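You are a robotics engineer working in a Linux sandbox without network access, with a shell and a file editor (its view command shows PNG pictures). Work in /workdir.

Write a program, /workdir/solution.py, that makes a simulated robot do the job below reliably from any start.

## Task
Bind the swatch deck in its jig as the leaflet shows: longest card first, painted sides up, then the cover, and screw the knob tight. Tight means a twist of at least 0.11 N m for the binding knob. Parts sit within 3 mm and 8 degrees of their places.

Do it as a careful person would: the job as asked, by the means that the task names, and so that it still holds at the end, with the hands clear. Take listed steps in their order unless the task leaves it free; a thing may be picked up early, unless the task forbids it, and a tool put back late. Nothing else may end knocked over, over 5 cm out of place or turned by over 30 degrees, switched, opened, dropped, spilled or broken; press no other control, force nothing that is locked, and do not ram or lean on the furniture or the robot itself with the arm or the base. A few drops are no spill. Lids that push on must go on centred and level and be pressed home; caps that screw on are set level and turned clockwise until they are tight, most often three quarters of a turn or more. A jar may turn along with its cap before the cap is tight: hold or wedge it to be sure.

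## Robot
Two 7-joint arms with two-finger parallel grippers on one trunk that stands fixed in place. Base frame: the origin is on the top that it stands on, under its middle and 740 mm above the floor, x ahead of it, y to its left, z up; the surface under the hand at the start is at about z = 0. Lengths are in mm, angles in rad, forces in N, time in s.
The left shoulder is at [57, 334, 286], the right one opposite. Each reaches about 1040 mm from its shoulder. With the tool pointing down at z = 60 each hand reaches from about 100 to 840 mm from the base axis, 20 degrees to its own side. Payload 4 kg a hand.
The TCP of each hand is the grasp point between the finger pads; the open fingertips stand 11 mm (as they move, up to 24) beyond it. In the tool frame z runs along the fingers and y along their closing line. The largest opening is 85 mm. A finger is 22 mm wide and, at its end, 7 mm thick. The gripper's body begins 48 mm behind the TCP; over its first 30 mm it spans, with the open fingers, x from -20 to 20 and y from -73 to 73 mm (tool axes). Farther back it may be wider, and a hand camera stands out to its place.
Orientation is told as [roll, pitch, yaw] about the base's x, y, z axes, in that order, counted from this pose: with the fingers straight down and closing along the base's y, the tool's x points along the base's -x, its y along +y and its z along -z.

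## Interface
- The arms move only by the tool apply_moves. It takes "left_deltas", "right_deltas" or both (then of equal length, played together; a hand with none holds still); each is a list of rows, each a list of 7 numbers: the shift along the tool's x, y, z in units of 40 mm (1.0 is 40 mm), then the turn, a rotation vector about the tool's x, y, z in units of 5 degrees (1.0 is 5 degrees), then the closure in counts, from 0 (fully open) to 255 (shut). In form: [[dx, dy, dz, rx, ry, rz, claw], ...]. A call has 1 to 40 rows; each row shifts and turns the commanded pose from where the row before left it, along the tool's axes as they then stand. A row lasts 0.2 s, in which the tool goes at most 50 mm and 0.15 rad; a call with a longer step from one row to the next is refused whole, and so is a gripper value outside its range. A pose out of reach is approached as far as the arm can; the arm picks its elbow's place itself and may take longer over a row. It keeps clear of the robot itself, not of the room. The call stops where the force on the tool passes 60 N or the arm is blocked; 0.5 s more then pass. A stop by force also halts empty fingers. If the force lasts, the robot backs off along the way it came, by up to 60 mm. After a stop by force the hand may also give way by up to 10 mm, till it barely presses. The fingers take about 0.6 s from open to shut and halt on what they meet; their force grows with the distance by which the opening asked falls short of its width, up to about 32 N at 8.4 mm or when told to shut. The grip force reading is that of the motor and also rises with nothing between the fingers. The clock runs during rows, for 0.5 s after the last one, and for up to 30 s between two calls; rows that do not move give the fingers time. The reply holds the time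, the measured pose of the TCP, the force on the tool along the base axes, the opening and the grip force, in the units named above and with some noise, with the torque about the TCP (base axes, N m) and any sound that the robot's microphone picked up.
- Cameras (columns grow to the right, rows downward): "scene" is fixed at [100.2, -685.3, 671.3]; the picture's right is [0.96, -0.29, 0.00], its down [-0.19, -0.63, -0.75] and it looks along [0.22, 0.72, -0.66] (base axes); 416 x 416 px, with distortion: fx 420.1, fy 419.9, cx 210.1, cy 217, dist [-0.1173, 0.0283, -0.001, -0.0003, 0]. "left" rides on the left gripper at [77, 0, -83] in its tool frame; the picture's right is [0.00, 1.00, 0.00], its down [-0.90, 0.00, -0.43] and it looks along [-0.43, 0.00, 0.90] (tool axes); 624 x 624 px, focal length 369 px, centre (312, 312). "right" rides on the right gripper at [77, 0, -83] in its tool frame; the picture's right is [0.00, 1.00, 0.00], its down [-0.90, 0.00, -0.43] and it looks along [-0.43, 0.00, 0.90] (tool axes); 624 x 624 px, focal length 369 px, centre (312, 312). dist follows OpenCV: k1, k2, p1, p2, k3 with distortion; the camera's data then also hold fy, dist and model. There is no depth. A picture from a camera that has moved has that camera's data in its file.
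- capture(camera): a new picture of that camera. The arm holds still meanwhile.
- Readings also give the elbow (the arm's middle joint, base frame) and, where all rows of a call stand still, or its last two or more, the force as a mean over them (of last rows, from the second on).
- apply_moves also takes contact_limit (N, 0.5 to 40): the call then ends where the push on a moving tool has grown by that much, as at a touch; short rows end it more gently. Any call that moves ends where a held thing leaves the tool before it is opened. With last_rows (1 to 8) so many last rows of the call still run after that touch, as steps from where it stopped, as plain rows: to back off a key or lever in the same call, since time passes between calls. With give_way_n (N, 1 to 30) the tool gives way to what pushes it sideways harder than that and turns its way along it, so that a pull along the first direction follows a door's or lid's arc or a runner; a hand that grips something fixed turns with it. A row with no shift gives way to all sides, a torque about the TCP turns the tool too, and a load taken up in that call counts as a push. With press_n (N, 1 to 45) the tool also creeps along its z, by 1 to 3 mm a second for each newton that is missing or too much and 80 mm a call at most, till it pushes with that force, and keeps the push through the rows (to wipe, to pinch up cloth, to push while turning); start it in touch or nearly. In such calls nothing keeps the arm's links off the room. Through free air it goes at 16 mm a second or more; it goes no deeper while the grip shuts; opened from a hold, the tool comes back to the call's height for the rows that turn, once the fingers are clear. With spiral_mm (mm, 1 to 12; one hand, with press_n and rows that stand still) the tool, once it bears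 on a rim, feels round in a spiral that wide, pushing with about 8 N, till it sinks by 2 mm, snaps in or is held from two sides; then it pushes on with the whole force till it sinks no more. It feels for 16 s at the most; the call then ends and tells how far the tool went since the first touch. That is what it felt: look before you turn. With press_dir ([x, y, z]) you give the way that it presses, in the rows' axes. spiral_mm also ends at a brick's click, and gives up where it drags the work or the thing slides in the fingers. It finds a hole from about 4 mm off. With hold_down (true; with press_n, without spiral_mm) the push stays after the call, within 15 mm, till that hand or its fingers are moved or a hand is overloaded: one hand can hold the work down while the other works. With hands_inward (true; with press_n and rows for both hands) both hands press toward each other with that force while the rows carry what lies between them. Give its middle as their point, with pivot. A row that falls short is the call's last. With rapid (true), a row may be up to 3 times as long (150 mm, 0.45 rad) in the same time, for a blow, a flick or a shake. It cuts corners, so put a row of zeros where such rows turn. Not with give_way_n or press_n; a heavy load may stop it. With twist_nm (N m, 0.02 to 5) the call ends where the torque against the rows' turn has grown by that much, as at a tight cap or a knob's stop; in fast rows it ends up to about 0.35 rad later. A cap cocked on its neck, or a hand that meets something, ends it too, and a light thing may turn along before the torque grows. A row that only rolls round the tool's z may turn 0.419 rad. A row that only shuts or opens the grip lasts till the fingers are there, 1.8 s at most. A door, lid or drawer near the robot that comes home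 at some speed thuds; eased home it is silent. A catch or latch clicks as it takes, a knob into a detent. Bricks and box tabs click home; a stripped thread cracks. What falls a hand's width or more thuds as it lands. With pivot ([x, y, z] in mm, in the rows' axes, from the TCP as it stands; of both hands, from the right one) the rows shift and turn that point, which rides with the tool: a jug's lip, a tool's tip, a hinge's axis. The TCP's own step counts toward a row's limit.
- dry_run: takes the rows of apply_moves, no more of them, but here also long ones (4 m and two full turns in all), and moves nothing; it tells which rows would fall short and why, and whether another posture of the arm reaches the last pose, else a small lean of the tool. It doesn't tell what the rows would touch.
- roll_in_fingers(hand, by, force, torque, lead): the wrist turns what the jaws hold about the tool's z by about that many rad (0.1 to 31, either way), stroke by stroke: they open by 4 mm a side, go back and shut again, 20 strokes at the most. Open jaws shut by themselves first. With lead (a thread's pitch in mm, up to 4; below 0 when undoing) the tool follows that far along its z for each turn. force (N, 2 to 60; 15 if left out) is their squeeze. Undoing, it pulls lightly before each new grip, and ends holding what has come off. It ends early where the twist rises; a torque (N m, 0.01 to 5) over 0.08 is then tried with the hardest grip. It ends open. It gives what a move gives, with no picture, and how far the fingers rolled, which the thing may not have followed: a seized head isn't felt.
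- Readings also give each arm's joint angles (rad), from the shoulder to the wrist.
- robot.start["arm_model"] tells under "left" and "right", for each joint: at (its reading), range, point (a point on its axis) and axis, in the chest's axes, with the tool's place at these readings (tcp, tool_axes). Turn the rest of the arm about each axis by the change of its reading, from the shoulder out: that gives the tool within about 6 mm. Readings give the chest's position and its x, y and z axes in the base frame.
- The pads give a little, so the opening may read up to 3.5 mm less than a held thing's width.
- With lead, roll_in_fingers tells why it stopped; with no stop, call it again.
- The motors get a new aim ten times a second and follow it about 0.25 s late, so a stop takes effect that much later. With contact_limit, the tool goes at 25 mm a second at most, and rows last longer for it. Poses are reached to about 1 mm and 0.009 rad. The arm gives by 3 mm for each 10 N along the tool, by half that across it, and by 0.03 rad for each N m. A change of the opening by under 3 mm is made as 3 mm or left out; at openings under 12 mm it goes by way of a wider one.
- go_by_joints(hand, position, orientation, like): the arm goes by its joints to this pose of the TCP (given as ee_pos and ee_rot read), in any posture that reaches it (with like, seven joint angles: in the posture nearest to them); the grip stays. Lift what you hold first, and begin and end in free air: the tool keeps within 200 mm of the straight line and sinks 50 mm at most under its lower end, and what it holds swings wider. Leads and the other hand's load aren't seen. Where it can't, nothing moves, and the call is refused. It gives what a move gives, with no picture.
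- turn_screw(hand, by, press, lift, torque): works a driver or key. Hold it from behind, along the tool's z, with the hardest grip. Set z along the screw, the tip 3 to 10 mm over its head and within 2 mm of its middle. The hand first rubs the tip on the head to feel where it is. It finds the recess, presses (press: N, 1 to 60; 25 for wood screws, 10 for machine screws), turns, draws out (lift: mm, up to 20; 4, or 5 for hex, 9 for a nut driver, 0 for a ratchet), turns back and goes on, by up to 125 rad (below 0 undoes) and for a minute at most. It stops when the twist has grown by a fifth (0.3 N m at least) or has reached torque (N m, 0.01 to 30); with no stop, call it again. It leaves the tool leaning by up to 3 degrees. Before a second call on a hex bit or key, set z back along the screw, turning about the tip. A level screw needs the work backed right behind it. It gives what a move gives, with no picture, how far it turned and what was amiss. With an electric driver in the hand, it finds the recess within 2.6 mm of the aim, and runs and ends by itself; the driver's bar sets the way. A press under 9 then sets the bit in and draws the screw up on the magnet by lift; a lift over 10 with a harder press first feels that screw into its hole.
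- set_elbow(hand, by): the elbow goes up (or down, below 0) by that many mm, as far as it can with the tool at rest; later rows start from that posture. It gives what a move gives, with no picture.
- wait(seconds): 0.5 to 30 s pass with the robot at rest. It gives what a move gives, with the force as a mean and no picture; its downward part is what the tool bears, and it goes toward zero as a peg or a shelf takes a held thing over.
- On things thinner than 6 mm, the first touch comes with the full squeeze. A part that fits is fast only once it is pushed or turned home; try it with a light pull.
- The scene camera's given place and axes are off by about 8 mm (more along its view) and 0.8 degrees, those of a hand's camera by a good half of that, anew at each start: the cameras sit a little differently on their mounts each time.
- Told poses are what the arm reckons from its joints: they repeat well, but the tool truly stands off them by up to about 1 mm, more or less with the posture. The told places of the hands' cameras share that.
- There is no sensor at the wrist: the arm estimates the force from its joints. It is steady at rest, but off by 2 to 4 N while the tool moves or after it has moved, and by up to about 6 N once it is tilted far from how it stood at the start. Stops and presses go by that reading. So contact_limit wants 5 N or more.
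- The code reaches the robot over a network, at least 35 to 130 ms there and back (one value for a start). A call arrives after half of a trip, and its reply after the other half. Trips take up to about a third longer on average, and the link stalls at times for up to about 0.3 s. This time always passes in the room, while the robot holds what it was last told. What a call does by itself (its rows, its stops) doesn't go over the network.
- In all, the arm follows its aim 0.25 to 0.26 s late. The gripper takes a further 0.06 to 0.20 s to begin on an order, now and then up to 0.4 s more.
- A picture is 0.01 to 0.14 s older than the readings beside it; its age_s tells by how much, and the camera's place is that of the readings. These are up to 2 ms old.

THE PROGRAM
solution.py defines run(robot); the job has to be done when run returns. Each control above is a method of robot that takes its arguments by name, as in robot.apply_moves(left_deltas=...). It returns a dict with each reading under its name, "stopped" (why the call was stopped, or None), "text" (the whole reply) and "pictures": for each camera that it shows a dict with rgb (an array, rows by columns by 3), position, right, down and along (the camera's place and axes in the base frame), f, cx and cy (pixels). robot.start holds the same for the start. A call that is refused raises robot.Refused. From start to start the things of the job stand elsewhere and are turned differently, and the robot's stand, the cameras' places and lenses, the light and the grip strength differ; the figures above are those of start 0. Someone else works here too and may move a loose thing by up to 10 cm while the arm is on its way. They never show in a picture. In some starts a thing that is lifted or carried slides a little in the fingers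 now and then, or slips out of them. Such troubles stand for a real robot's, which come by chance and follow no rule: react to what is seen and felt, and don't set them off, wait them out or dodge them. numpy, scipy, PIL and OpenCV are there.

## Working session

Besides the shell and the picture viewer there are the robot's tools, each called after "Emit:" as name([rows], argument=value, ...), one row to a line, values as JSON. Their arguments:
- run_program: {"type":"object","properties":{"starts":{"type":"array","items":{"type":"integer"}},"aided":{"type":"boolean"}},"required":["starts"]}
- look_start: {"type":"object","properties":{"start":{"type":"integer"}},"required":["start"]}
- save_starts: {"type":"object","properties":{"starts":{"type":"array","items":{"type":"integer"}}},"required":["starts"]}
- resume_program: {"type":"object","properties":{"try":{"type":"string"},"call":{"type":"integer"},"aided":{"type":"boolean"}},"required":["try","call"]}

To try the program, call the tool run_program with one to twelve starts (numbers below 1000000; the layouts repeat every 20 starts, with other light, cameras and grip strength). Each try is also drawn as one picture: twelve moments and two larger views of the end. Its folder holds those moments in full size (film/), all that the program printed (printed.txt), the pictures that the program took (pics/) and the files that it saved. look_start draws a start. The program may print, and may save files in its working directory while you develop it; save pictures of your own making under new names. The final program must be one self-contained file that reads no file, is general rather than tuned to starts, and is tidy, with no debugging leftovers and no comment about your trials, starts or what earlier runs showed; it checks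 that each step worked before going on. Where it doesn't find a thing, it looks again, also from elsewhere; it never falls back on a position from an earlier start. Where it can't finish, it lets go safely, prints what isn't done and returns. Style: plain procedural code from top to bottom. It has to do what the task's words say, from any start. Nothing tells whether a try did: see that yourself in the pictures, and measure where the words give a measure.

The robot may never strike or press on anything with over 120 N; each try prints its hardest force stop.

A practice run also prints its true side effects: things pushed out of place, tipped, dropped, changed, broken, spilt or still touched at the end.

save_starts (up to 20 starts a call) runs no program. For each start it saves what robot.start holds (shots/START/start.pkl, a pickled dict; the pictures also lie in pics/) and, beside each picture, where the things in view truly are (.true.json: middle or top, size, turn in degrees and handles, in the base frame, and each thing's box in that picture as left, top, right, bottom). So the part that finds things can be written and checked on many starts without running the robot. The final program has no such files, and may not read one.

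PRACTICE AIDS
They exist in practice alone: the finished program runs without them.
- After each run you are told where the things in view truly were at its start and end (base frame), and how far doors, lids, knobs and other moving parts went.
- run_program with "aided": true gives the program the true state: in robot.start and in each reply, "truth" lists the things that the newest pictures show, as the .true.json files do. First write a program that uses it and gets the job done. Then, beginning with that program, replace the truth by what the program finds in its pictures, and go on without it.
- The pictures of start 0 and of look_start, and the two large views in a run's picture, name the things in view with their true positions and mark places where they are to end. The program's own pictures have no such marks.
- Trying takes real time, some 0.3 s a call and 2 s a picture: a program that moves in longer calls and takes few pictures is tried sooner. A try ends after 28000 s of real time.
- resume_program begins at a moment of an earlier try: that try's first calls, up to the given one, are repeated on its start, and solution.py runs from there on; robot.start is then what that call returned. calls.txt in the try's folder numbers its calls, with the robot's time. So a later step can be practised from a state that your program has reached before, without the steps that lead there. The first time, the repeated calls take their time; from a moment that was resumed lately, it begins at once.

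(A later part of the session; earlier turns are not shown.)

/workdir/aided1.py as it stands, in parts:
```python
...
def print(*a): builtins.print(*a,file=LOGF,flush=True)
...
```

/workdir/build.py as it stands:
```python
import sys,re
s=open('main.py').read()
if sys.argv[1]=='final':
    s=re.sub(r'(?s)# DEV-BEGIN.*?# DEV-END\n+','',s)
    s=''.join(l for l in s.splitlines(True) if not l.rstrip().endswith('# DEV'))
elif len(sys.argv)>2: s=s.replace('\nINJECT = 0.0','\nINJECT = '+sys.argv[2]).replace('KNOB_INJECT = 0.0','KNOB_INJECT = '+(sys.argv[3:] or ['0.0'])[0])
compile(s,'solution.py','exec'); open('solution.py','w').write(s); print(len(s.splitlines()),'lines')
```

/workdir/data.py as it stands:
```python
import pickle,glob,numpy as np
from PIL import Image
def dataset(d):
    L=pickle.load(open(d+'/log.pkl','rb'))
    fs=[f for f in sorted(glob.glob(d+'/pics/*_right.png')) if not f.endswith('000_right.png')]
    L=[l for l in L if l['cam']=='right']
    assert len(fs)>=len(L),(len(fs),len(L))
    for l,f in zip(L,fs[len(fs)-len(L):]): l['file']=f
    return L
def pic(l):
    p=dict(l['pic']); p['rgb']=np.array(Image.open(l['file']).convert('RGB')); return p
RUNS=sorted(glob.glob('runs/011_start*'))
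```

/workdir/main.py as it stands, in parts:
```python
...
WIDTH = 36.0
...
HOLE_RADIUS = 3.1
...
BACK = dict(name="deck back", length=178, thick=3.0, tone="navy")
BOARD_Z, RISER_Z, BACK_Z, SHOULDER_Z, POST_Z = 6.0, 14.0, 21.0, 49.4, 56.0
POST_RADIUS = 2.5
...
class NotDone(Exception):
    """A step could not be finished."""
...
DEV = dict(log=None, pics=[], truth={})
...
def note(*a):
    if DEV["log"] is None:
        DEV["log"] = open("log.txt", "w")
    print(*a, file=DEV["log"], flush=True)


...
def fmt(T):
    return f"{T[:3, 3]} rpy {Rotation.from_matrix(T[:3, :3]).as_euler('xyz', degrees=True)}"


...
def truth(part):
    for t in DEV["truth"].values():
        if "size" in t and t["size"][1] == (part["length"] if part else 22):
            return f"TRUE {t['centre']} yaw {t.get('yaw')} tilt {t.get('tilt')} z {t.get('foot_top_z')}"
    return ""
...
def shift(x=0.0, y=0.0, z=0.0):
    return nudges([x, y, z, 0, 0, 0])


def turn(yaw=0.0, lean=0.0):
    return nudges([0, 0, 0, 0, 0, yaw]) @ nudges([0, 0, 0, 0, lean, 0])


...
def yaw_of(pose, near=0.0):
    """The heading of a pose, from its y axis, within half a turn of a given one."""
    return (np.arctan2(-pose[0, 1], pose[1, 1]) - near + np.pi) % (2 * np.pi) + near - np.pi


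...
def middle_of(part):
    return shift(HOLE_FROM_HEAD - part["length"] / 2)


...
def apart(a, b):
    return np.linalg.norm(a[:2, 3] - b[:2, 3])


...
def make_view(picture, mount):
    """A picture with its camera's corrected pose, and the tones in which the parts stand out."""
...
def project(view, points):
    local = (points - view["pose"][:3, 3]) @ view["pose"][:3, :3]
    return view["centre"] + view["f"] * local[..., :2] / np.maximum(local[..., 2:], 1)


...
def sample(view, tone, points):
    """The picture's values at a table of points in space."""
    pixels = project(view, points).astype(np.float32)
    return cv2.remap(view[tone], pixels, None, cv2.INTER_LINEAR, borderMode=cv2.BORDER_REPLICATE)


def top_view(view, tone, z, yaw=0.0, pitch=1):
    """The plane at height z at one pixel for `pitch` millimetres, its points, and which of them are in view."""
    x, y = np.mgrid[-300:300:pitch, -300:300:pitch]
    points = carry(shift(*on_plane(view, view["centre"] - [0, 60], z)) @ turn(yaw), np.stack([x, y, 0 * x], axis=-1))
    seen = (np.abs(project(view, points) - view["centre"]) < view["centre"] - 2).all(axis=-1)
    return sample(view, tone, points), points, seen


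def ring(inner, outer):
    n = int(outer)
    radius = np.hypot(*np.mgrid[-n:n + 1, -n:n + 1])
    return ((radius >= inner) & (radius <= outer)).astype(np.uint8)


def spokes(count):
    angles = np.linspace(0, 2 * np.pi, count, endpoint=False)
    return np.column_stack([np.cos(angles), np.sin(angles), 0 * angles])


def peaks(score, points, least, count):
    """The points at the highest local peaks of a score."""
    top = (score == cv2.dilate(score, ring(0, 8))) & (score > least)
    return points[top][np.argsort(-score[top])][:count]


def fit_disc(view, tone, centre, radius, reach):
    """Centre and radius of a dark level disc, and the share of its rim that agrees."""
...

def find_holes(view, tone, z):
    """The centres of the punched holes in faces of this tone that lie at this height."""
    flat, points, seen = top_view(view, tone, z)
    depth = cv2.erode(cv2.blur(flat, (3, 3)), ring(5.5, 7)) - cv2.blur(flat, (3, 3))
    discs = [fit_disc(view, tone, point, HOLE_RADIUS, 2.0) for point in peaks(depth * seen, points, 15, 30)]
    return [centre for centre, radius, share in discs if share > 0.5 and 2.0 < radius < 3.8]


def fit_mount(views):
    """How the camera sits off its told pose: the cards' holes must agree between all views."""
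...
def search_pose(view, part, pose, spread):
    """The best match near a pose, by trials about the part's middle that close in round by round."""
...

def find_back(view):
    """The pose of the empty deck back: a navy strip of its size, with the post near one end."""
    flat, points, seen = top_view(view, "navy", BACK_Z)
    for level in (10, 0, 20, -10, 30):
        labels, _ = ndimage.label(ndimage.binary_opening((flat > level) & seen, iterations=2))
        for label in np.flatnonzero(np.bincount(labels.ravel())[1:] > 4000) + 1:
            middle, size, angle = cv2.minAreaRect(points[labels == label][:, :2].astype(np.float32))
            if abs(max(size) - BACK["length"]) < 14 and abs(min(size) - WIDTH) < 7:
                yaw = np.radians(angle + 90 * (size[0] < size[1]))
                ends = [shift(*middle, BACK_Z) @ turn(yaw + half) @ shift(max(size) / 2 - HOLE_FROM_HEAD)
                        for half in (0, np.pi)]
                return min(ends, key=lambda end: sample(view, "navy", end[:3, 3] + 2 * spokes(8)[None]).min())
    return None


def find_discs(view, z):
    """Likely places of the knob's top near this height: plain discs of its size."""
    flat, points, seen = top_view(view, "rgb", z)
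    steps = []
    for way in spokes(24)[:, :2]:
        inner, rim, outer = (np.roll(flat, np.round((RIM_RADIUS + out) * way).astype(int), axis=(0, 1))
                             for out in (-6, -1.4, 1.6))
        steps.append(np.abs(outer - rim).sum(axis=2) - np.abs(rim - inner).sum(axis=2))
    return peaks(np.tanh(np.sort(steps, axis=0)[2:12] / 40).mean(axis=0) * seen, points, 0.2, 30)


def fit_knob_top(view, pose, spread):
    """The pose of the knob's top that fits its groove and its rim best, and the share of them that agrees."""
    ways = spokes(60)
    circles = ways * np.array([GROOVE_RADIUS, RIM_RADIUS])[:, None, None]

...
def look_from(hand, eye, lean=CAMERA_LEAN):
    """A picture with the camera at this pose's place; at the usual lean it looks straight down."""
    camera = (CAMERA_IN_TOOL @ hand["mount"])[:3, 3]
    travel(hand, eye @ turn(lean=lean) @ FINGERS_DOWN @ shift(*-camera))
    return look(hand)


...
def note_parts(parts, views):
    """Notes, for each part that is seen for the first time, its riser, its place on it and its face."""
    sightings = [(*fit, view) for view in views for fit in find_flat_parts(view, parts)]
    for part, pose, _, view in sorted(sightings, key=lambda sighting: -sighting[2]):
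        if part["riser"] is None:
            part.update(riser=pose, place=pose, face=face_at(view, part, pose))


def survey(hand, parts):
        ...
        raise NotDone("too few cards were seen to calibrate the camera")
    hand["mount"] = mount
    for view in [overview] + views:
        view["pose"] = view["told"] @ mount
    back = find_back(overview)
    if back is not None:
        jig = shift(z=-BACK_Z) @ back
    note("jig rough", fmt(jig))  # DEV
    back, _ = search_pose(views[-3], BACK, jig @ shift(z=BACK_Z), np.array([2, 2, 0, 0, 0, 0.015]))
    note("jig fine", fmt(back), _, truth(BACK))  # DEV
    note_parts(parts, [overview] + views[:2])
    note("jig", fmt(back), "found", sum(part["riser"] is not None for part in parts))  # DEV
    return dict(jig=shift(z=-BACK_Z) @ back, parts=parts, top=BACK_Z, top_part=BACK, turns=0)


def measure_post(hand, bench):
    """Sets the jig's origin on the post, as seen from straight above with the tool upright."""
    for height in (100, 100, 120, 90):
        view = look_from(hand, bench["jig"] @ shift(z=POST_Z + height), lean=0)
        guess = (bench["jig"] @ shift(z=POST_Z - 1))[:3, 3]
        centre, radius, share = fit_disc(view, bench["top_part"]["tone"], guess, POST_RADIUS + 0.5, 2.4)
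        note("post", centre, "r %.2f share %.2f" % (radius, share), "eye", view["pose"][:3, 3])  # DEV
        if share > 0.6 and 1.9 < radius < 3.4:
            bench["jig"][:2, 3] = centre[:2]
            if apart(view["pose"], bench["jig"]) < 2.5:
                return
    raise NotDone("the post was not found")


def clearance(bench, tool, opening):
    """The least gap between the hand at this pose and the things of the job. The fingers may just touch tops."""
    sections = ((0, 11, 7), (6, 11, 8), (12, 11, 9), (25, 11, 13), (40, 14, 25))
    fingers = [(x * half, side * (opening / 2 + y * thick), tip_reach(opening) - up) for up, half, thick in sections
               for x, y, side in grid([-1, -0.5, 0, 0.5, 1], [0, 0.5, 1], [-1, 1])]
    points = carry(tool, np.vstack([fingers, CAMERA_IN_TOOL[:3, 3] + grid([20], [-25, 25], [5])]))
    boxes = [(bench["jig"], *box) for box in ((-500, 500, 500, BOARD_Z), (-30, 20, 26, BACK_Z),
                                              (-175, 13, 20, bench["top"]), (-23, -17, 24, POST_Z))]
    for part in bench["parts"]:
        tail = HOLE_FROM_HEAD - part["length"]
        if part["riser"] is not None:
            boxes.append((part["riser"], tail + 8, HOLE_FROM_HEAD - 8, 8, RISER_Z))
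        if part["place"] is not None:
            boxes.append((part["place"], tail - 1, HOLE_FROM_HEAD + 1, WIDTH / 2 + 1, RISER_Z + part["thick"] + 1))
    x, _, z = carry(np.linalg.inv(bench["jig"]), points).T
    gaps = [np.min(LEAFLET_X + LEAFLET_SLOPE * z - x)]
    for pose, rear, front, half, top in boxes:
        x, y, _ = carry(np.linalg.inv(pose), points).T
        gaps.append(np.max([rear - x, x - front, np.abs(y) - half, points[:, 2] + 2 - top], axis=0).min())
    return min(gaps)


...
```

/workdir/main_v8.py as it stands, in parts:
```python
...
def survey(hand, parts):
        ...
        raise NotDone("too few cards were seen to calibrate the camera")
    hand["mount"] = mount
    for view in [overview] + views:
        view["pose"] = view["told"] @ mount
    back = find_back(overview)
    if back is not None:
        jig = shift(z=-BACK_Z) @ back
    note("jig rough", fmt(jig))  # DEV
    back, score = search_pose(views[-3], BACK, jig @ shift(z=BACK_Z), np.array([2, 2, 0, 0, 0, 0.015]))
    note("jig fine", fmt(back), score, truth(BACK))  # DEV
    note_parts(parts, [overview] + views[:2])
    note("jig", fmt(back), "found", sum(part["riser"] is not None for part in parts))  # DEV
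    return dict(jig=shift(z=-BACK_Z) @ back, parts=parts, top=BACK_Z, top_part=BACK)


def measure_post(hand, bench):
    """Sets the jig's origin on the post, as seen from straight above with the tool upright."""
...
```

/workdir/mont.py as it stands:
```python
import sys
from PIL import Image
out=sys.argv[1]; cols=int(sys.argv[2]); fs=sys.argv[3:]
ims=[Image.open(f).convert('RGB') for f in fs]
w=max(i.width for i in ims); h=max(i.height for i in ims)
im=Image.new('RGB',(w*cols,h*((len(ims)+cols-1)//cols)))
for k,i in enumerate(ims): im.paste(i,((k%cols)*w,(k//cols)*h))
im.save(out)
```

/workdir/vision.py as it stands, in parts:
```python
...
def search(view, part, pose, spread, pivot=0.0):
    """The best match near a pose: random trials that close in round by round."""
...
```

```bash
cd /workdir && P=runs/100_start163/pics; python3 mont.py m.png 3 $P/006_right.png $P/017_right.png $P/028_right.png $P/031_right.png $P/035_right.png $P/038_right.png && python3 -c "
from PIL import Image
im=Image.open('m.png'); im.resize((im.width*3//4,im.height*3//4)).save('m.png')"; cat $P/028_right.json
```

```text
{"position": [374.3, -105.0, 154.4], "right": [-0.0062, 1.0, -0.001], "down": [0.9017, 0.006, 0.4322], "along": [0.4322, 0.0018, -0.9017], "f": 368.6, "cx": 312.0, "cy": 312.0, "age_s": 0.02}
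```

View /workdir/m.png

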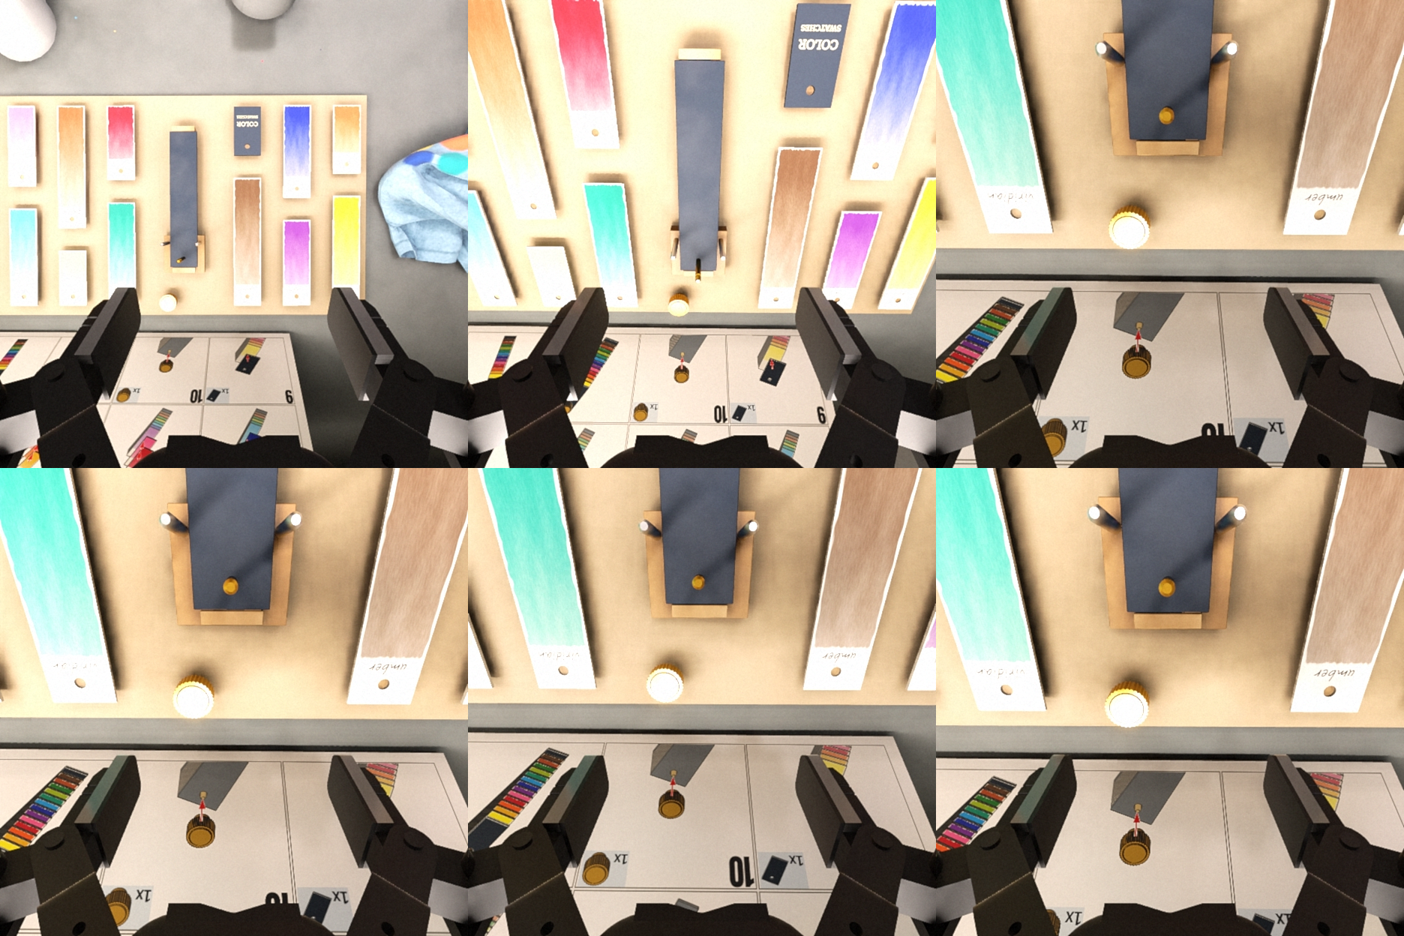

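```bash
cd /workdir && cat > t25.py <<'E'
import sys,json,glob,numpy as np
from PIL import Image
import main as M
from main import *
M.note=lambda *a: print(*a)
def load(f):
    p=json.load(open(f[:-4]+'.json')); p['rgb']=np.array(Image.open(f).convert('RGB')); return p
d=sys.argv[1]
fs=[f for f in sorted(glob.glob(d+'/pics/*_right.png')) if not f.endswith('000_right.png')]
V=[make_view(load(f),np.eye(4)) for f in fs[:10]]
overview=V[0]; views=V[1:6]
b=find_back(overview); print('first',fmt(b))
mount=fit_mount(views)
for v in V: v['pose']=v['told']@mount
back=find_back(overview); print('rough',fmt(back))
fine,s=search_pose(views[-3],BACK,back,np.array([2,2,0,0,0,0.015])); print('fine',fmt(fine),s)
jig=shift(z=-BACK_Z)@fine
for v in V[6:10]:
    guess=(jig@shift(z=POST_Z-1))[:3,3]
    c,r,sh=fit_disc(v,'navy',guess,POST_RADIUS+.5,2.4); print('eye',v['pose'][:3,3],'post',c,r,sh)
    c,r,sh=fit_disc(v,'navy',np.array([375,-107,55.]),POST_RADIUS+.5,2.4); print('     from true',c,r,sh)
E
python3 t25.py runs/100_start163
```

```text
first [ 365.19 -103.4    21.  ] rpy [0.   0.   0.53]
mount [ 0.16 -3.33 -4.73] [-11.39  -2.42   0.8 ] rms 0.17 n 32
rough [ 366.25 -105.52   21.  ] rpy [ 0.  0. -0.]
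fine [ 368.78 -105.53   21.  ] rpy [0.   0.   0.23] 0.35738397
eye [ 369.25 -104.87  157.23] post [ 369.59 -105.21   55.  ] 3.938222443276386 0.2708333333333333
     from true [ 374.81 -106.27   55.  ] 2.665495459364476 1.0
eye [ 368.35 -104.67  156.93] post [ 367.89 -106.82   55.  ] 2.8297845327028464 0.1875
     from true [ 374.72 -106.03   55.  ] 2.6699600771288683 1.0
eye [ 368.55 -104.27  176.83] post [ 370.94 -105.59   55.  ] 3.3812921476487126 0.22916666666666666
     from true [ 374.64 -106.05   55.  ] 2.649967364944218 0.8125
eye [ 368.45 -104.97  146.72] post [ 370.29 -106.97   55.  ] 3.4922092744363202 0.22916666666666666
     from true [ 374.57 -106.14   55.  ] 2.6299086009610795 1.0
```

```bash
cd /workdir && cat > t26.py <<'E'
import glob,re,numpy as np
R=[]
for f in sorted(glob.glob('runs/*/log.txt')):
    t=open(f).read()
    a=re.search(r'jig rough \[(.*?)\] rpy \[(.*?)\]',t); b=re.search(r'jig fine \[(.*?)\] rpy \[(.*?)\] ([\d.e-]+)',t); P=re.findall(r'\npost \[(.*?)\] r ([\d.]+) share ([\d.]+)',t.split('=====')[0])
    if a and b and P:
        F=lambda s:np.array(s.split(),float)
        p=F(P[-1][0])
        R.append((f[5:-8],*(F(a[1])-p)[:2],F(a[2])[2],*(F(b[1])-p)[:2],F(b[2])[2],float(b[3]),len(P),float(P[0][2])))
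print(len(R))
A=np.array([r[1:] for r in R]); np.set_printoptions(precision=2,suppress=True,linewidth=200)
print(A.mean(0),A.std(0),A.min(0),A.max(0),sep='\n')
for r in sorted(R,key=lambda r:r[7])[:10]: print(r[0],np.array(r[1:]))
print()
for r in sorted(R,key=lambda r:-abs(r[1]))[:8]: print(r[0],np.array(r[1:]))
E
python3 t26.py
cat >> t25.py <<'E'
flat,points,seen=top_view(overview,'navy',BACK_Z)
rgb,_,_=top_view(overview,'rgb',BACK_Z)
c=np.unravel_index(np.argmin(np.linalg.norm(points-[300,-107,21],axis=-1)),flat.shape)
sl=(slice(c[0]-120,c[0]+120),slice(c[1]-60,c[1]+60))
ims=[rgb[sl].astype(np.uint8),np.dstack([np.clip(flat[sl]*3+128,0,255).astype(np.uint8)]*3)]+[np.dstack([(255*ndimage.binary_opening(flat>l,iterations=2)[sl]).astype(np.uint8)]*3) for l in (10,0,-10)]
Image.fromarray(np.hstack(ims)).resize((1200,480),0).save('m.png')
E
python3 t25.py runs/100_start163 >/dev/null
```

```text
155
[-1.87  0.16  0.02 -0.26  0.1  -0.    0.87  1.    1.  ]
[0.7  0.6  0.2  0.38 0.26 0.1  0.03 0.   0.01]
[-3.54 -1.55 -0.78 -1.3  -0.63 -0.34  0.73  1.    0.92]
[0.24 2.06 0.8  0.87 0.9  0.23 0.93 1.   1.  ]
098_start1010 [-3.33  0.17  0.   -0.29  0.07 -0.01  0.73  1.    1.  ]
080_start1010 [-2.92 -0.37  0.   -0.26  0.16  0.08  0.75  1.    1.  ]
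069_start126 [-2.    0.51  0.   -0.77  0.34 -0.04  0.77  1.    1.  ]
080_start1086 [-2.89  0.3   0.   -1.07 -0.08 -0.09  0.78  1.    1.  ]
047_start73 [-1.35  0.3   0.4  -0.74  0.04 -0.02  0.8   1.    1.  ]
098_start126 [-2.21  0.75 -0.   -0.77 -0.12 -0.09  0.81  1.    1.  ]
098_start1086 [-2.53 -0.58 -0.4  -0.97 -0.06  0.11  0.81  1.    1.  ]
030_start41 [-1.91  0.51 -0.   -0.52  0.63  0.11  0.81  1.    1.  ]
099_start150 [-1.43  0.2  -0.   -0.07  0.66  0.21  0.82  1.    1.  ]
018_start26 [-3.06  0.08 -0.41  0.09  0.13 -0.09  0.82  1.    1.  ]

030_start43 [-3.54 -0.49 -0.   -0.67 -0.41 -0.1   0.84  1.    1.  ]
098_start1010 [-3.33  0.17  0.   -0.29  0.07 -0.01  0.73  1.    1.  ]
067_start119 [-3.27 -0.16 -0.   -0.27 -0.15 -0.14  0.83  1.    1.  ]
041_start55 [-3.26  0.43 -0.   -0.19  0.12 -0.14  0.87  1.    1.  ]
041_start52 [-3.2   0.41 -0.41  0.13  0.   -0.09  0.86  1.    1.  ]
089_start132 [-3.19  0.11 -0.   -0.56 -0.04  0.05  0.89  1.    1.  ]
089_start137 [-3.17  0.13 -0.   -0.17  0.22  0.03  0.86  1.    1.  ]
018_start26 [-3.06  0.08 -0.41  0.09  0.13 -0.09  0.82  1.    1.  ]
```

View /workdir/m.png

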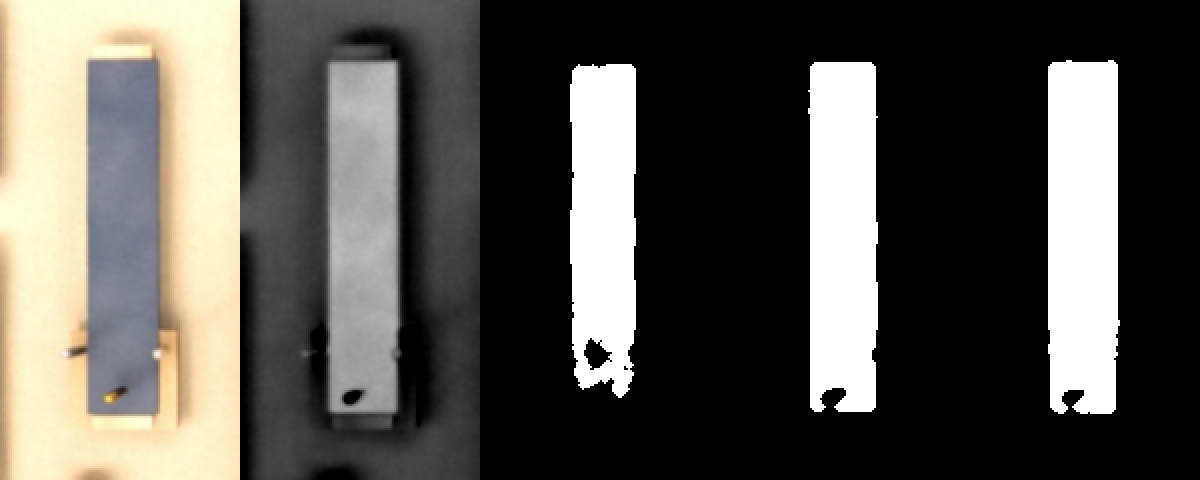

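```bash
cd /workdir && python3 - <<'E'
s=open('main.py').read()
def rep(a,b):
    global s
    assert s.count(a)==1,a
    s=s.replace(a,b)
rep('''def find_holes(view, tone, z):
    """The centres of the punched holes in faces of this tone that lie at this height."""
    flat, points, seen = top_view(view, tone, z)
    depth = cv2.erode(cv2.blur(flat, (3, 3)), ring(5.5, 7)) - cv2.blur(flat, (3, 3))
    discs = [fit_disc(view, tone, point, HOLE_RADIUS, 2.0) for point in peaks(depth * seen, points, 15, 30)]
''','''def find_spots(view, tone, z):
    """Likely places of holes or of the post at this height: small dark spots with this tone all round them."""
    flat, points, seen = top_view(view, tone, z)
    depth = cv2.erode(cv2.blur(flat, (3, 3)), ring(5.5, 7)) - cv2.blur(flat, (3, 3))
    return peaks(depth * seen, points, 15, 30)


def find_holes(view, tone, z):
    """The centres of the punched holes in faces of this tone that lie at this height."""
    discs = [fit_disc(view, tone, spot, HOLE_RADIUS, 2.0) for spot in find_spots(view, tone, z)]
''')
i=s.index('def find_back(view):'); j=s.index('def find_discs(')
s=s[:i]+'''def find_back(view):
    """The pose of the empty deck back, or None: the navy strip closest to its size, with the post near one end."""
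    flat, points, seen = top_view(view, "navy", BACK_Z)
    strip, least_misfit = None, 25
    for level in range(-25, 31, 5):
        labels, _ = ndimage.label(ndimage.binary_opening((flat > level) & seen, iterations=2))
        for label in np.flatnonzero(np.bincount(labels.ravel())[1:] > 4000) + 1:
            middle, size, angle = cv2.minAreaRect(points[labels == label][:, :2].astype(np.float32))
            misfit = abs(max(size) - BACK["length"]) + 2 * abs(min(size) - WIDTH)
            if misfit < least_misfit:
                strip = shift(*middle, BACK_Z) @ turn(np.radians(angle + 90 * (size[0] < size[1])))
                least_misfit = misfit
    if strip is None:
        return None
    ends = [strip @ turn(half) @ np.linalg.inv(middle_of(BACK)) for half in (0, np.pi)]
    round_post = spokes(8) * np.array([1, 3, 5])[:, None, None]
    return min(ends, key=lambda end: sample(view, "navy", end[:3, 3] + round_post).min())


def find_post(view, tone, near):
    """The centre of the post's tip over a part of this tone, if it shows within a finger's width of a place."""
    tip = (near @ shift(z=POST_Z - 1))[:3, 3]
    spots = [tip] + [spot for spot in find_spots(view, tone, tip[2]) if np.linalg.norm(spot - tip) < 16]
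    discs = [fit_disc(view, tone, spot, POST_RADIUS + 0.5, 2.4) for spot in spots]
    centre, radius, share = max(discs, key=lambda disc: disc[2])
    note("post", centre, "r %.2f share %.2f" % (radius, share), "eye", view["pose"][:3, 3])  # DEV
    return centre if share > 0.6 and 1.9 < radius < 3.4 else None


'''+s[j:]
i=s.index('def measure_post('); j=s.index('def clearance(')
s=s[:i]+'''def measure_post(hand, bench):
    """Sets the jig's origin on the post, as seen from straight above with the tool upright."""
    for height, yaw in ((100, 0), (100, 0), (130, -0.5), (110, -0.5), (90, 0)):
        view = look_from(hand, bench["jig"] @ shift(z=POST_Z + height) @ turn(yaw), lean=0)
        post = find_post(view, bench["top_part"]["tone"], bench["jig"])
        if post is not None:
            bench["jig"][:2, 3] = post[:2]
            if apart(view["pose"], bench["jig"]) < 2.5:
                return
    raise NotDone("the post was not found")


'''+s[j:]
open('main.py','w').write(s)
E
cat > t27.py <<'E'
# replay survey + post on all dev runs
import sys,glob,pickle,re,time,numpy as np
from multiprocessing import Pool
import main as M, main_v19 as O
from main import *
from data import dataset,pic
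M.note=O.note=lambda *a: None
def one(d):
    try:
        t=open(d+'/log.txt').read()
        if 'jig rough' not in t: return None
        L=dataset(d)
    except Exception as e: return None
    P=re.findall(r'\npost \[(.*?)\]',t.split('=====')[0])
    if not P or len(L)<7: return None
    p=np.array(P[-1].split(),float); mount=L[6]['mount']
    v0=make_view(pic(L[0]),np.eye(4)); v=make_view(pic(L[0]),mount); v3=make_view(pic(L[3]),mount); v6=make_view(pic(L[6]),mount)
    t0=time.process_time(); a=find_back(v0); t0=time.process_time()-t0; b=find_back(v)
    if a is None or b is None: return (d,None)
    f,s=search_pose(v3,BACK,b,np.array([2,2,0,0,0,0.015]))
    worst=0
    for off in ((0,0),(8,0),(-10,3),(0,12),(-5,-9)):
        c=find_post(v6,'navy',shift(p[0]+off[0],p[1]+off[1]))
        worst=max(worst,99 if c is None else np.linalg.norm(c[:2]-p[:2]))
    return (d,np.array([*(a[:2,3]-p[:2]),*(b[:2,3]-p[:2]),np.degrees(yaw_of(b)),*(f[:2,3]-p[:2]),np.degrees(yaw_of(f)),s,worst,t0]))
if __name__=='__main__':
    R=[r for r in Pool(6).map(one,sorted(glob.glob('runs/0[3-9]*'))) if r]
    print(len(R),[r[0] for r in R if r[1] is None])
    A=np.array([r[1] for r in R if r[1] is not None]); print(A.mean(0),A.std(0),A.min(0),A.max(0),sep='\n')
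E
nproc; python3 t27.py; python3 t25.py runs/100_start163
```

```text
2
133 []
[-0.4   0.41 -0.32  0.18  0.02 -0.26  0.1  -0.01  0.87  0.01  0.23]
[3.44 3.78 0.62 0.7  0.24 0.39 0.28 0.11 0.03 0.01 0.02]
[ -7.75 -11.06  -2.26  -1.51  -0.78  -1.3   -0.65  -0.34   0.73   0.     0.16]
[8.24 7.92 1.13 3.06 0.8  0.9  0.86 0.25 0.92 0.03 0.29]
first [ 375.1  -103.35   21.  ] rpy [0.   0.   0.49]
mount [ 0.16 -3.33 -4.73] [-11.39  -2.42   0.8 ] rms 0.17 n 32
rough [ 375.24 -104.98   21.  ] rpy [0.   0.   0.49]
fine [ 374.91 -106.15   21.  ] rpy [ 0.    0.   -0.13] 0.6633424
eye [ 369.25 -104.87  157.23] post [ 374.82 -106.27   55.  ] 2.6718069477191193 1.0
     from true [ 374.81 -106.27   55.  ] 2.665495459364476 1.0
eye [ 368.35 -104.67  156.93] post [ 374.72 -106.03   55.  ] 2.6607454396476626 1.0
     from true [ 374.72 -106.03   55.  ] 2.6699600771288683 1.0
eye [ 368.55 -104.27  176.83] post [ 374.63 -106.05   55.  ] 2.652730541254361 0.8125
     from true [ 374.64 -106.05   55.  ] 2.649967364944218 0.8125
eye [ 368.45 -104.97  146.72] post [ 374.57 -106.15   55.  ] 2.6298875441917815 1.0
     from true [ 374.57 -106.14   55.  ] 2.6299086009610795 1.0
```

```bash
cd /workdir && python3 - <<'E'
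s=open('main.py').read()
a='''    back, _ = search_pose(views[-3], BACK, jig @ shift(z=BACK_Z), np.array([2, 2, 0, 0, 0, 0.015]))
    note("jig fine", fmt(back), _, truth(BACK))  # DEV
    note_parts(parts, [overview] + views[:2])
    note("jig", fmt(back), "found", sum(part["riser"] is not None for part in parts))  # DEV
    return dict(jig=shift(z=-BACK_Z) @ back, parts=parts, top=BACK_Z, top_part=BACK, turns=0)
'''
b='''    back, score = search_pose(views[-3], BACK, jig @ shift(z=BACK_Z), np.array([2, 2, 0, 0, 0, 0.015]))
    note("jig fine", fmt(back), score, truth(BACK))  # DEV
    if score > 0.5:
        jig = shift(z=-BACK_Z) @ back
    note_parts(parts, [overview] + views[:2])
    note("jig", fmt(back), "found", sum(part["riser"] is not None for part in parts))  # DEV
    return dict(jig=jig, parts=parts, top=BACK_Z, top_part=BACK, turns=0)
'''
assert a in s; open('main.py','w').write(s.replace(a,b))
E
cp main.py main_v20.py; cat light2.py; ls shots | wc -l; ls shots/1000 shots/1000/pics
```

```text
import glob,numpy as np,cv2
from PIL import Image
R=[]
for n in range(1000,1200):
    a=np.array(Image.open('shots/%d/pics/000_right.png'%n).convert('RGB'))
    g=cv2.cvtColor(a,cv2.COLOR_RGB2GRAY).astype(np.float32)
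    w=a[:360].reshape(-1,3).astype(float); mn=w.min(axis=1); hi=w[(mn>np.percentile(mn,93))&(w.max(axis=1)<254)]
    c=hi.mean(axis=0) if len(hi)>50 else np.ones(3)
    sharp=np.percentile(np.abs(cv2.Laplacian(cv2.GaussianBlur(g,(0,0),0.6),cv2.CV_32F)),99.5)/np.percentile(g[:360],95)*200
    noise=np.mean(np.abs(g-cv2.blur(g,(3,3)))[-20:,250:370])
    R.append(((a.min(axis=2)>=248).mean(),np.percentile(mn,80),c[2]/c[0],c[1]*2/(c[0]+c[2]),sharp,noise,n))
f=lambda r:'sat %.3f p80 %.0f b/r %.2f g %.2f sharp %.0f noise %.1f | %d (layout %d)'%(r+(r[-1]%20,))
for k,rev,c in ((0,True,7),(1,True,4),(1,False,3),(2,True,2),(2,False,2),(4,False,3),(5,True,2)):
    for r in sorted(R,key=lambda r:r[k],reverse=rev)[:c]: print(f(r))
    print()
220
shots/1000:
pics
start.pkl

shots/1000/pics:
000_left.json
000_left.png
000_left.true.json
000_right.json
000_right.png
000_right.true.json
000_scene.json
000_scene.png
000_scene.true.json
```

Emit:
save_starts(starts=[163,126,138])

```text
shots/163: start.pkl, pics/000_scene.true.json, pics/000_right.true.json, pics/000_left.true.json
shots/126: start.pkl, pics/000_scene.true.json, pics/000_right.true.json, pics/000_left.true.json
shots/138: start.pkl, pics/000_scene.true.json, pics/000_right.true.json, pics/000_left.true.json
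```

```bash
cd /workdir && cat > light3.py <<'E'
import glob,json,pickle,numpy as np,cv2,sys
from multiprocessing import Pool
from main import *
import main as M
M.note=lambda *a: None
def one(d):
    S=pickle.load(open(d+'/start.pkl','rb')); out=[]
    T={}
    for c in ('scene','left','right'):
        t=json.load(open(d+'/pics/000_%s.true.json'%c)); t=t if isinstance(t,list) else t.get('things',t)
        T.update({x['name']:x for x in t})
    u=T['umber swatch card']['centre']; post=np.array([u[0]+21,u[1]-84,0.])
    v=make_view(S['pictures']['right'],np.eye(4))
    pts=np.array([[[post[0]+x,post[1]+y,21] for x in range(-150,-10,4)] for y in (-6,0,6)],float)
    px=project(v,pts); ok=((px>5)&(px<[619,380])).all(axis=-1)
    nav=sample(v,'navy',pts)[ok]; gr=sample(v,'grey',pts)[ok]
    bp=np.array([[[post[0]+x,post[1]+y,6] for x in range(-150,-40,4)] for y in (-42,42)],float)
    px=project(v,bp); ok2=((px>5)&(px<[619,380])).all(axis=-1)
    b=find_back(v)
    return (int(d[6:]),ok.mean(),np.median(nav) if ok.any() else np.nan,np.median(gr) if ok.any() else np.nan,np.median(sample(v,'navy',bp)[ok2]) if ok2.any() else np.nan,np.median(sample(v,'grey',bp)[ok2]) if ok2.any() else np.nan,(v['white']>=248).mean(),np.nan if b is None else np.linalg.norm(b[:2,3]-post[:2]))
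if __name__=='__main__':
    R=np.array(Pool(2).map(one,sorted(glob.glob('shots/*')))); np.save('light3.npy',R)
    np.set_printoptions(precision=2,suppress=True,linewidth=200)
    print('start seen navy grey boardnavy boardgrey sat err')
    for n in (163,126,138,1009): print(R[R[:,0]==n][0])
    G=R[R[:,1]>0.5]; print(len(G), np.nanpercentile(G,[0,5,50,95,100],axis=0)[:,1:])
    for k,sg in ((2,1),(3,-1),(3,1),(4,-1),(6,-1)):
        print(k,sg); print(G[np.argsort(sg*G[:,k])[:6]])
E
python3 light3.py
```

```text
start seen navy grey boardnavy boardgrey sat err
[163.     0.54  17.38 118.21 -24.22 229.01   0.01    nan]
[126.     1.    30.22 136.79 -10.47 245.8    0.13   4.48]
[138.     0.34  34.63  91.72 -18.19 185.83   0.      nan]
[1009.      0.31   35.14  106.54  -21.92  223.3     0.07     nan]
150 [[  0.51   9.63  60.14 -34.76 131.22   0.     1.48]
 [  0.54  18.98  76.5  -31.15 165.68   0.     2.16]
 [  0.86  27.71  95.57 -23.11 194.     0.     6.18]
 [  1.    36.73 117.8  -16.7  226.76   0.04 301.35]
 [  1.    44.3  136.79  -8.39 246.46   0.13 454.48]]
2 1
[[1194.      0.91    9.63  110.81  -34.33  217.44    0.01     nan]
 [1173.      1.     15.4    96.69  -33.47  193.82    0.02    3.78]
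 [1178.      0.77   16.85   88.62  -34.76  188.78    0.01     nan]
 [1060.      0.94   17.37   98.11  -29.47  194.47    0.     13.54]
 [ 163.      0.54   17.38  118.21  -24.22  229.01    0.01     nan]
 [1041.      0.71   17.47   97.19  -29.15  188.83    0.       nan]]
3 -1
[[ 126.      1.     30.22  136.79  -10.47  245.8     0.13    4.48]
 [1086.      0.54   33.63  133.47   -9.74  246.46    0.09     nan]
 [1052.      0.94   33.74  126.29  -15.82  237.63    0.1    10.34]
 [1184.      1.     24.86  120.96  -21.35  228.94    0.08    3.62]
 [1137.      0.8    30.72  120.94  -18.66  229.64    0.06     nan]
 [1121.      0.77   19.33  118.32  -24.65  220.44    0.03     nan]]
3 1
[[1119.      0.54   39.53   60.14  -17.85  139.36    0.       nan]
 [1037.      0.69   21.54   61.88  -30.8   131.22    0.    292.28]
 [1108.      0.8    32.27   69.84  -25.13  151.42    0.       nan]
 [   3.      0.56   25.26   71.73  -30.8   165.86    0.    300.59]
 [1023.      0.51   43.75   72.31  -16.74  155.      0.       nan]
 [1105.      0.83   35.3    75.02  -21.83  160.26    0.    293.43]]
4 -1
[[   5.      0.63   44.3    96.49   -8.39  194.9     0.    302.02]
 [1086.      0.54   33.63  133.47   -9.74  246.46    0.09     nan]
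 [ 126.      1.     30.22  136.79  -10.47  245.8     0.13    4.48]
 [1141.      0.86   30.98  106.3   -15.47  200.06    0.       nan]
 [1052.      0.94   33.74  126.29  -15.82  237.63    0.1    10.34]
 [1006.      1.     37.81   93.62  -16.38  190.28    0.01    4.04]]
6 -1
[[ 126.      1.     30.22  136.79  -10.47  245.8     0.13    4.48]
 [1052.      0.94   33.74  126.29  -15.82  237.63    0.1    10.34]
 [1086.      0.54   33.63  133.47   -9.74  246.46    0.09     nan]
 [1177.      0.83   20.13  106.17  -26.84  206.66    0.09  454.48]
 [  14.      0.6    23.06  118.16  -19.26  237.89    0.09     nan]
 [1184.      1.     24.86  120.96  -21.35  228.94    0.08    3.62]]
```

```bash
cd /workdir && cat > t28.py <<'E'
import glob,json,pickle,numpy as np,cv2,sys
from multiprocessing import Pool
from main import *
from data import dataset,pic
def strips(view):
    flat, points, seen = top_view(view, "navy", BACK_Z); out=[]
    for level in range(-25, 31, 5):
        labels, _ = ndimage.label(ndimage.binary_opening((flat > level) & seen, iterations=2))
        for label in np.flatnonzero(np.bincount(labels.ravel())[1:] > 4000) + 1:
            P=points[labels == label][:, :2].astype(np.float32)
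            middle, size, angle = cv2.minAreaRect(P)
            out.append((abs(max(size) - 178) + 2 * abs(min(size) - 36),level,*middle,max(size),min(size),len(P)/size[0]/size[1],np.median(flat[labels==label])))
    return sorted(out)
def one(d):
    try: L=dataset(d)
    except Exception: return
    if 'jig rough' not in open(d+'/log.txt').read(): return
    S=strips(make_view(pic(L[0]),np.eye(4)))
    other=[s for s in S if np.hypot(s[2]-S[0][2],s[3]-S[0][3])>30]
    return (*S[0],other[0][0] if other else 99)
if __name__=='__main__':
    R=np.load('light3.npy'); bad=R[R[:,7]>30][:,0].astype(int); print(len(bad),bad)
    for n in bad[:14]:
        v=make_view(pickle.load(open('shots/%d/start.pkl'%n,'rb'))['pictures']['right'],np.eye(4)); print(n,np.array(strips(v)[0]))
    A=np.array([r for r in Pool(2).map(one,sorted(glob.glob('runs/0[3-9]*'))) if r]); print(np.percentile(A,[0,5,50,95,100],axis=0))
E
python3 t28.py
```

```text
15 [1018 1026 1034 1037 1058 1072 1103 1105 1116 1142 1148 1177 1185    3    5]
1018 [  23.1    -5.    357.67 -339.82  155.12   35.89    0.99   -0.25]
1026 [  24.    -20.    358.53 -393.19  154.     36.      1.03   -3.96]
1034 [  24.56  -10.    358.3  -344.93  155.06   36.81    0.99   -3.19]
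1037 [  24.08  -15.    304.7  -233.6   154.1    35.91    0.77   -5.71]
1058 [  23.    -10.    358.7  -340.23  155.     36.      1.     -4.11]
1072 [  24.    -20.    412.83 -393.41  154.     36.      1.03   -5.13]
1103 [  23.    -15.    351.04 -390.19  155.     36.      1.02   -4.36]
1105 [  24.    -10.    408.54 -335.15  154.     36.      1.01    2.99]
1116 [  23.99  -10.    363.1  -395.11  155.15   36.57    0.99    1.56]
1142 [  20.    -20.    751.64 -178.77  164.     39.      0.78  -18.  ]
1148 [  22.    -10.    360.37 -340.46  156.     36.      1.02   -1.27]
1177 [  21.     -5.    684.98 -157.44  175.     45.      0.64   -3.02]
1185 [  24.    -15.    416.55 -338.8   154.     36.      1.     -5.61]
3 [  23.    -15.    359.65 -393.06  155.     36.      1.01   -5.15]
[[   0.    -25.    241.89 -113.76  172.     35.      0.94   10.93   23.19]
 [   0.    -20.    247.23 -109.18  173.29   35.88    0.95   17.88   25.  ]
 [   2.     -5.    298.93  -54.94  177.     36.      0.98   26.09   40.  ]
 [   5.      5.    349.8    46.98  180.     37.      1.     36.38   52.  ]
 [   7.     25.    355.54   50.44  182.     37.83    1.01   40.72   56.  ]]
```

```bash
cd /workdir && sed -i 's/strip, least_misfit = None, 25/strip, least_misfit = None, 12/' main.py && cp main.py main_v20.py && python3 build.py dev
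```

```text
1369 lines
```

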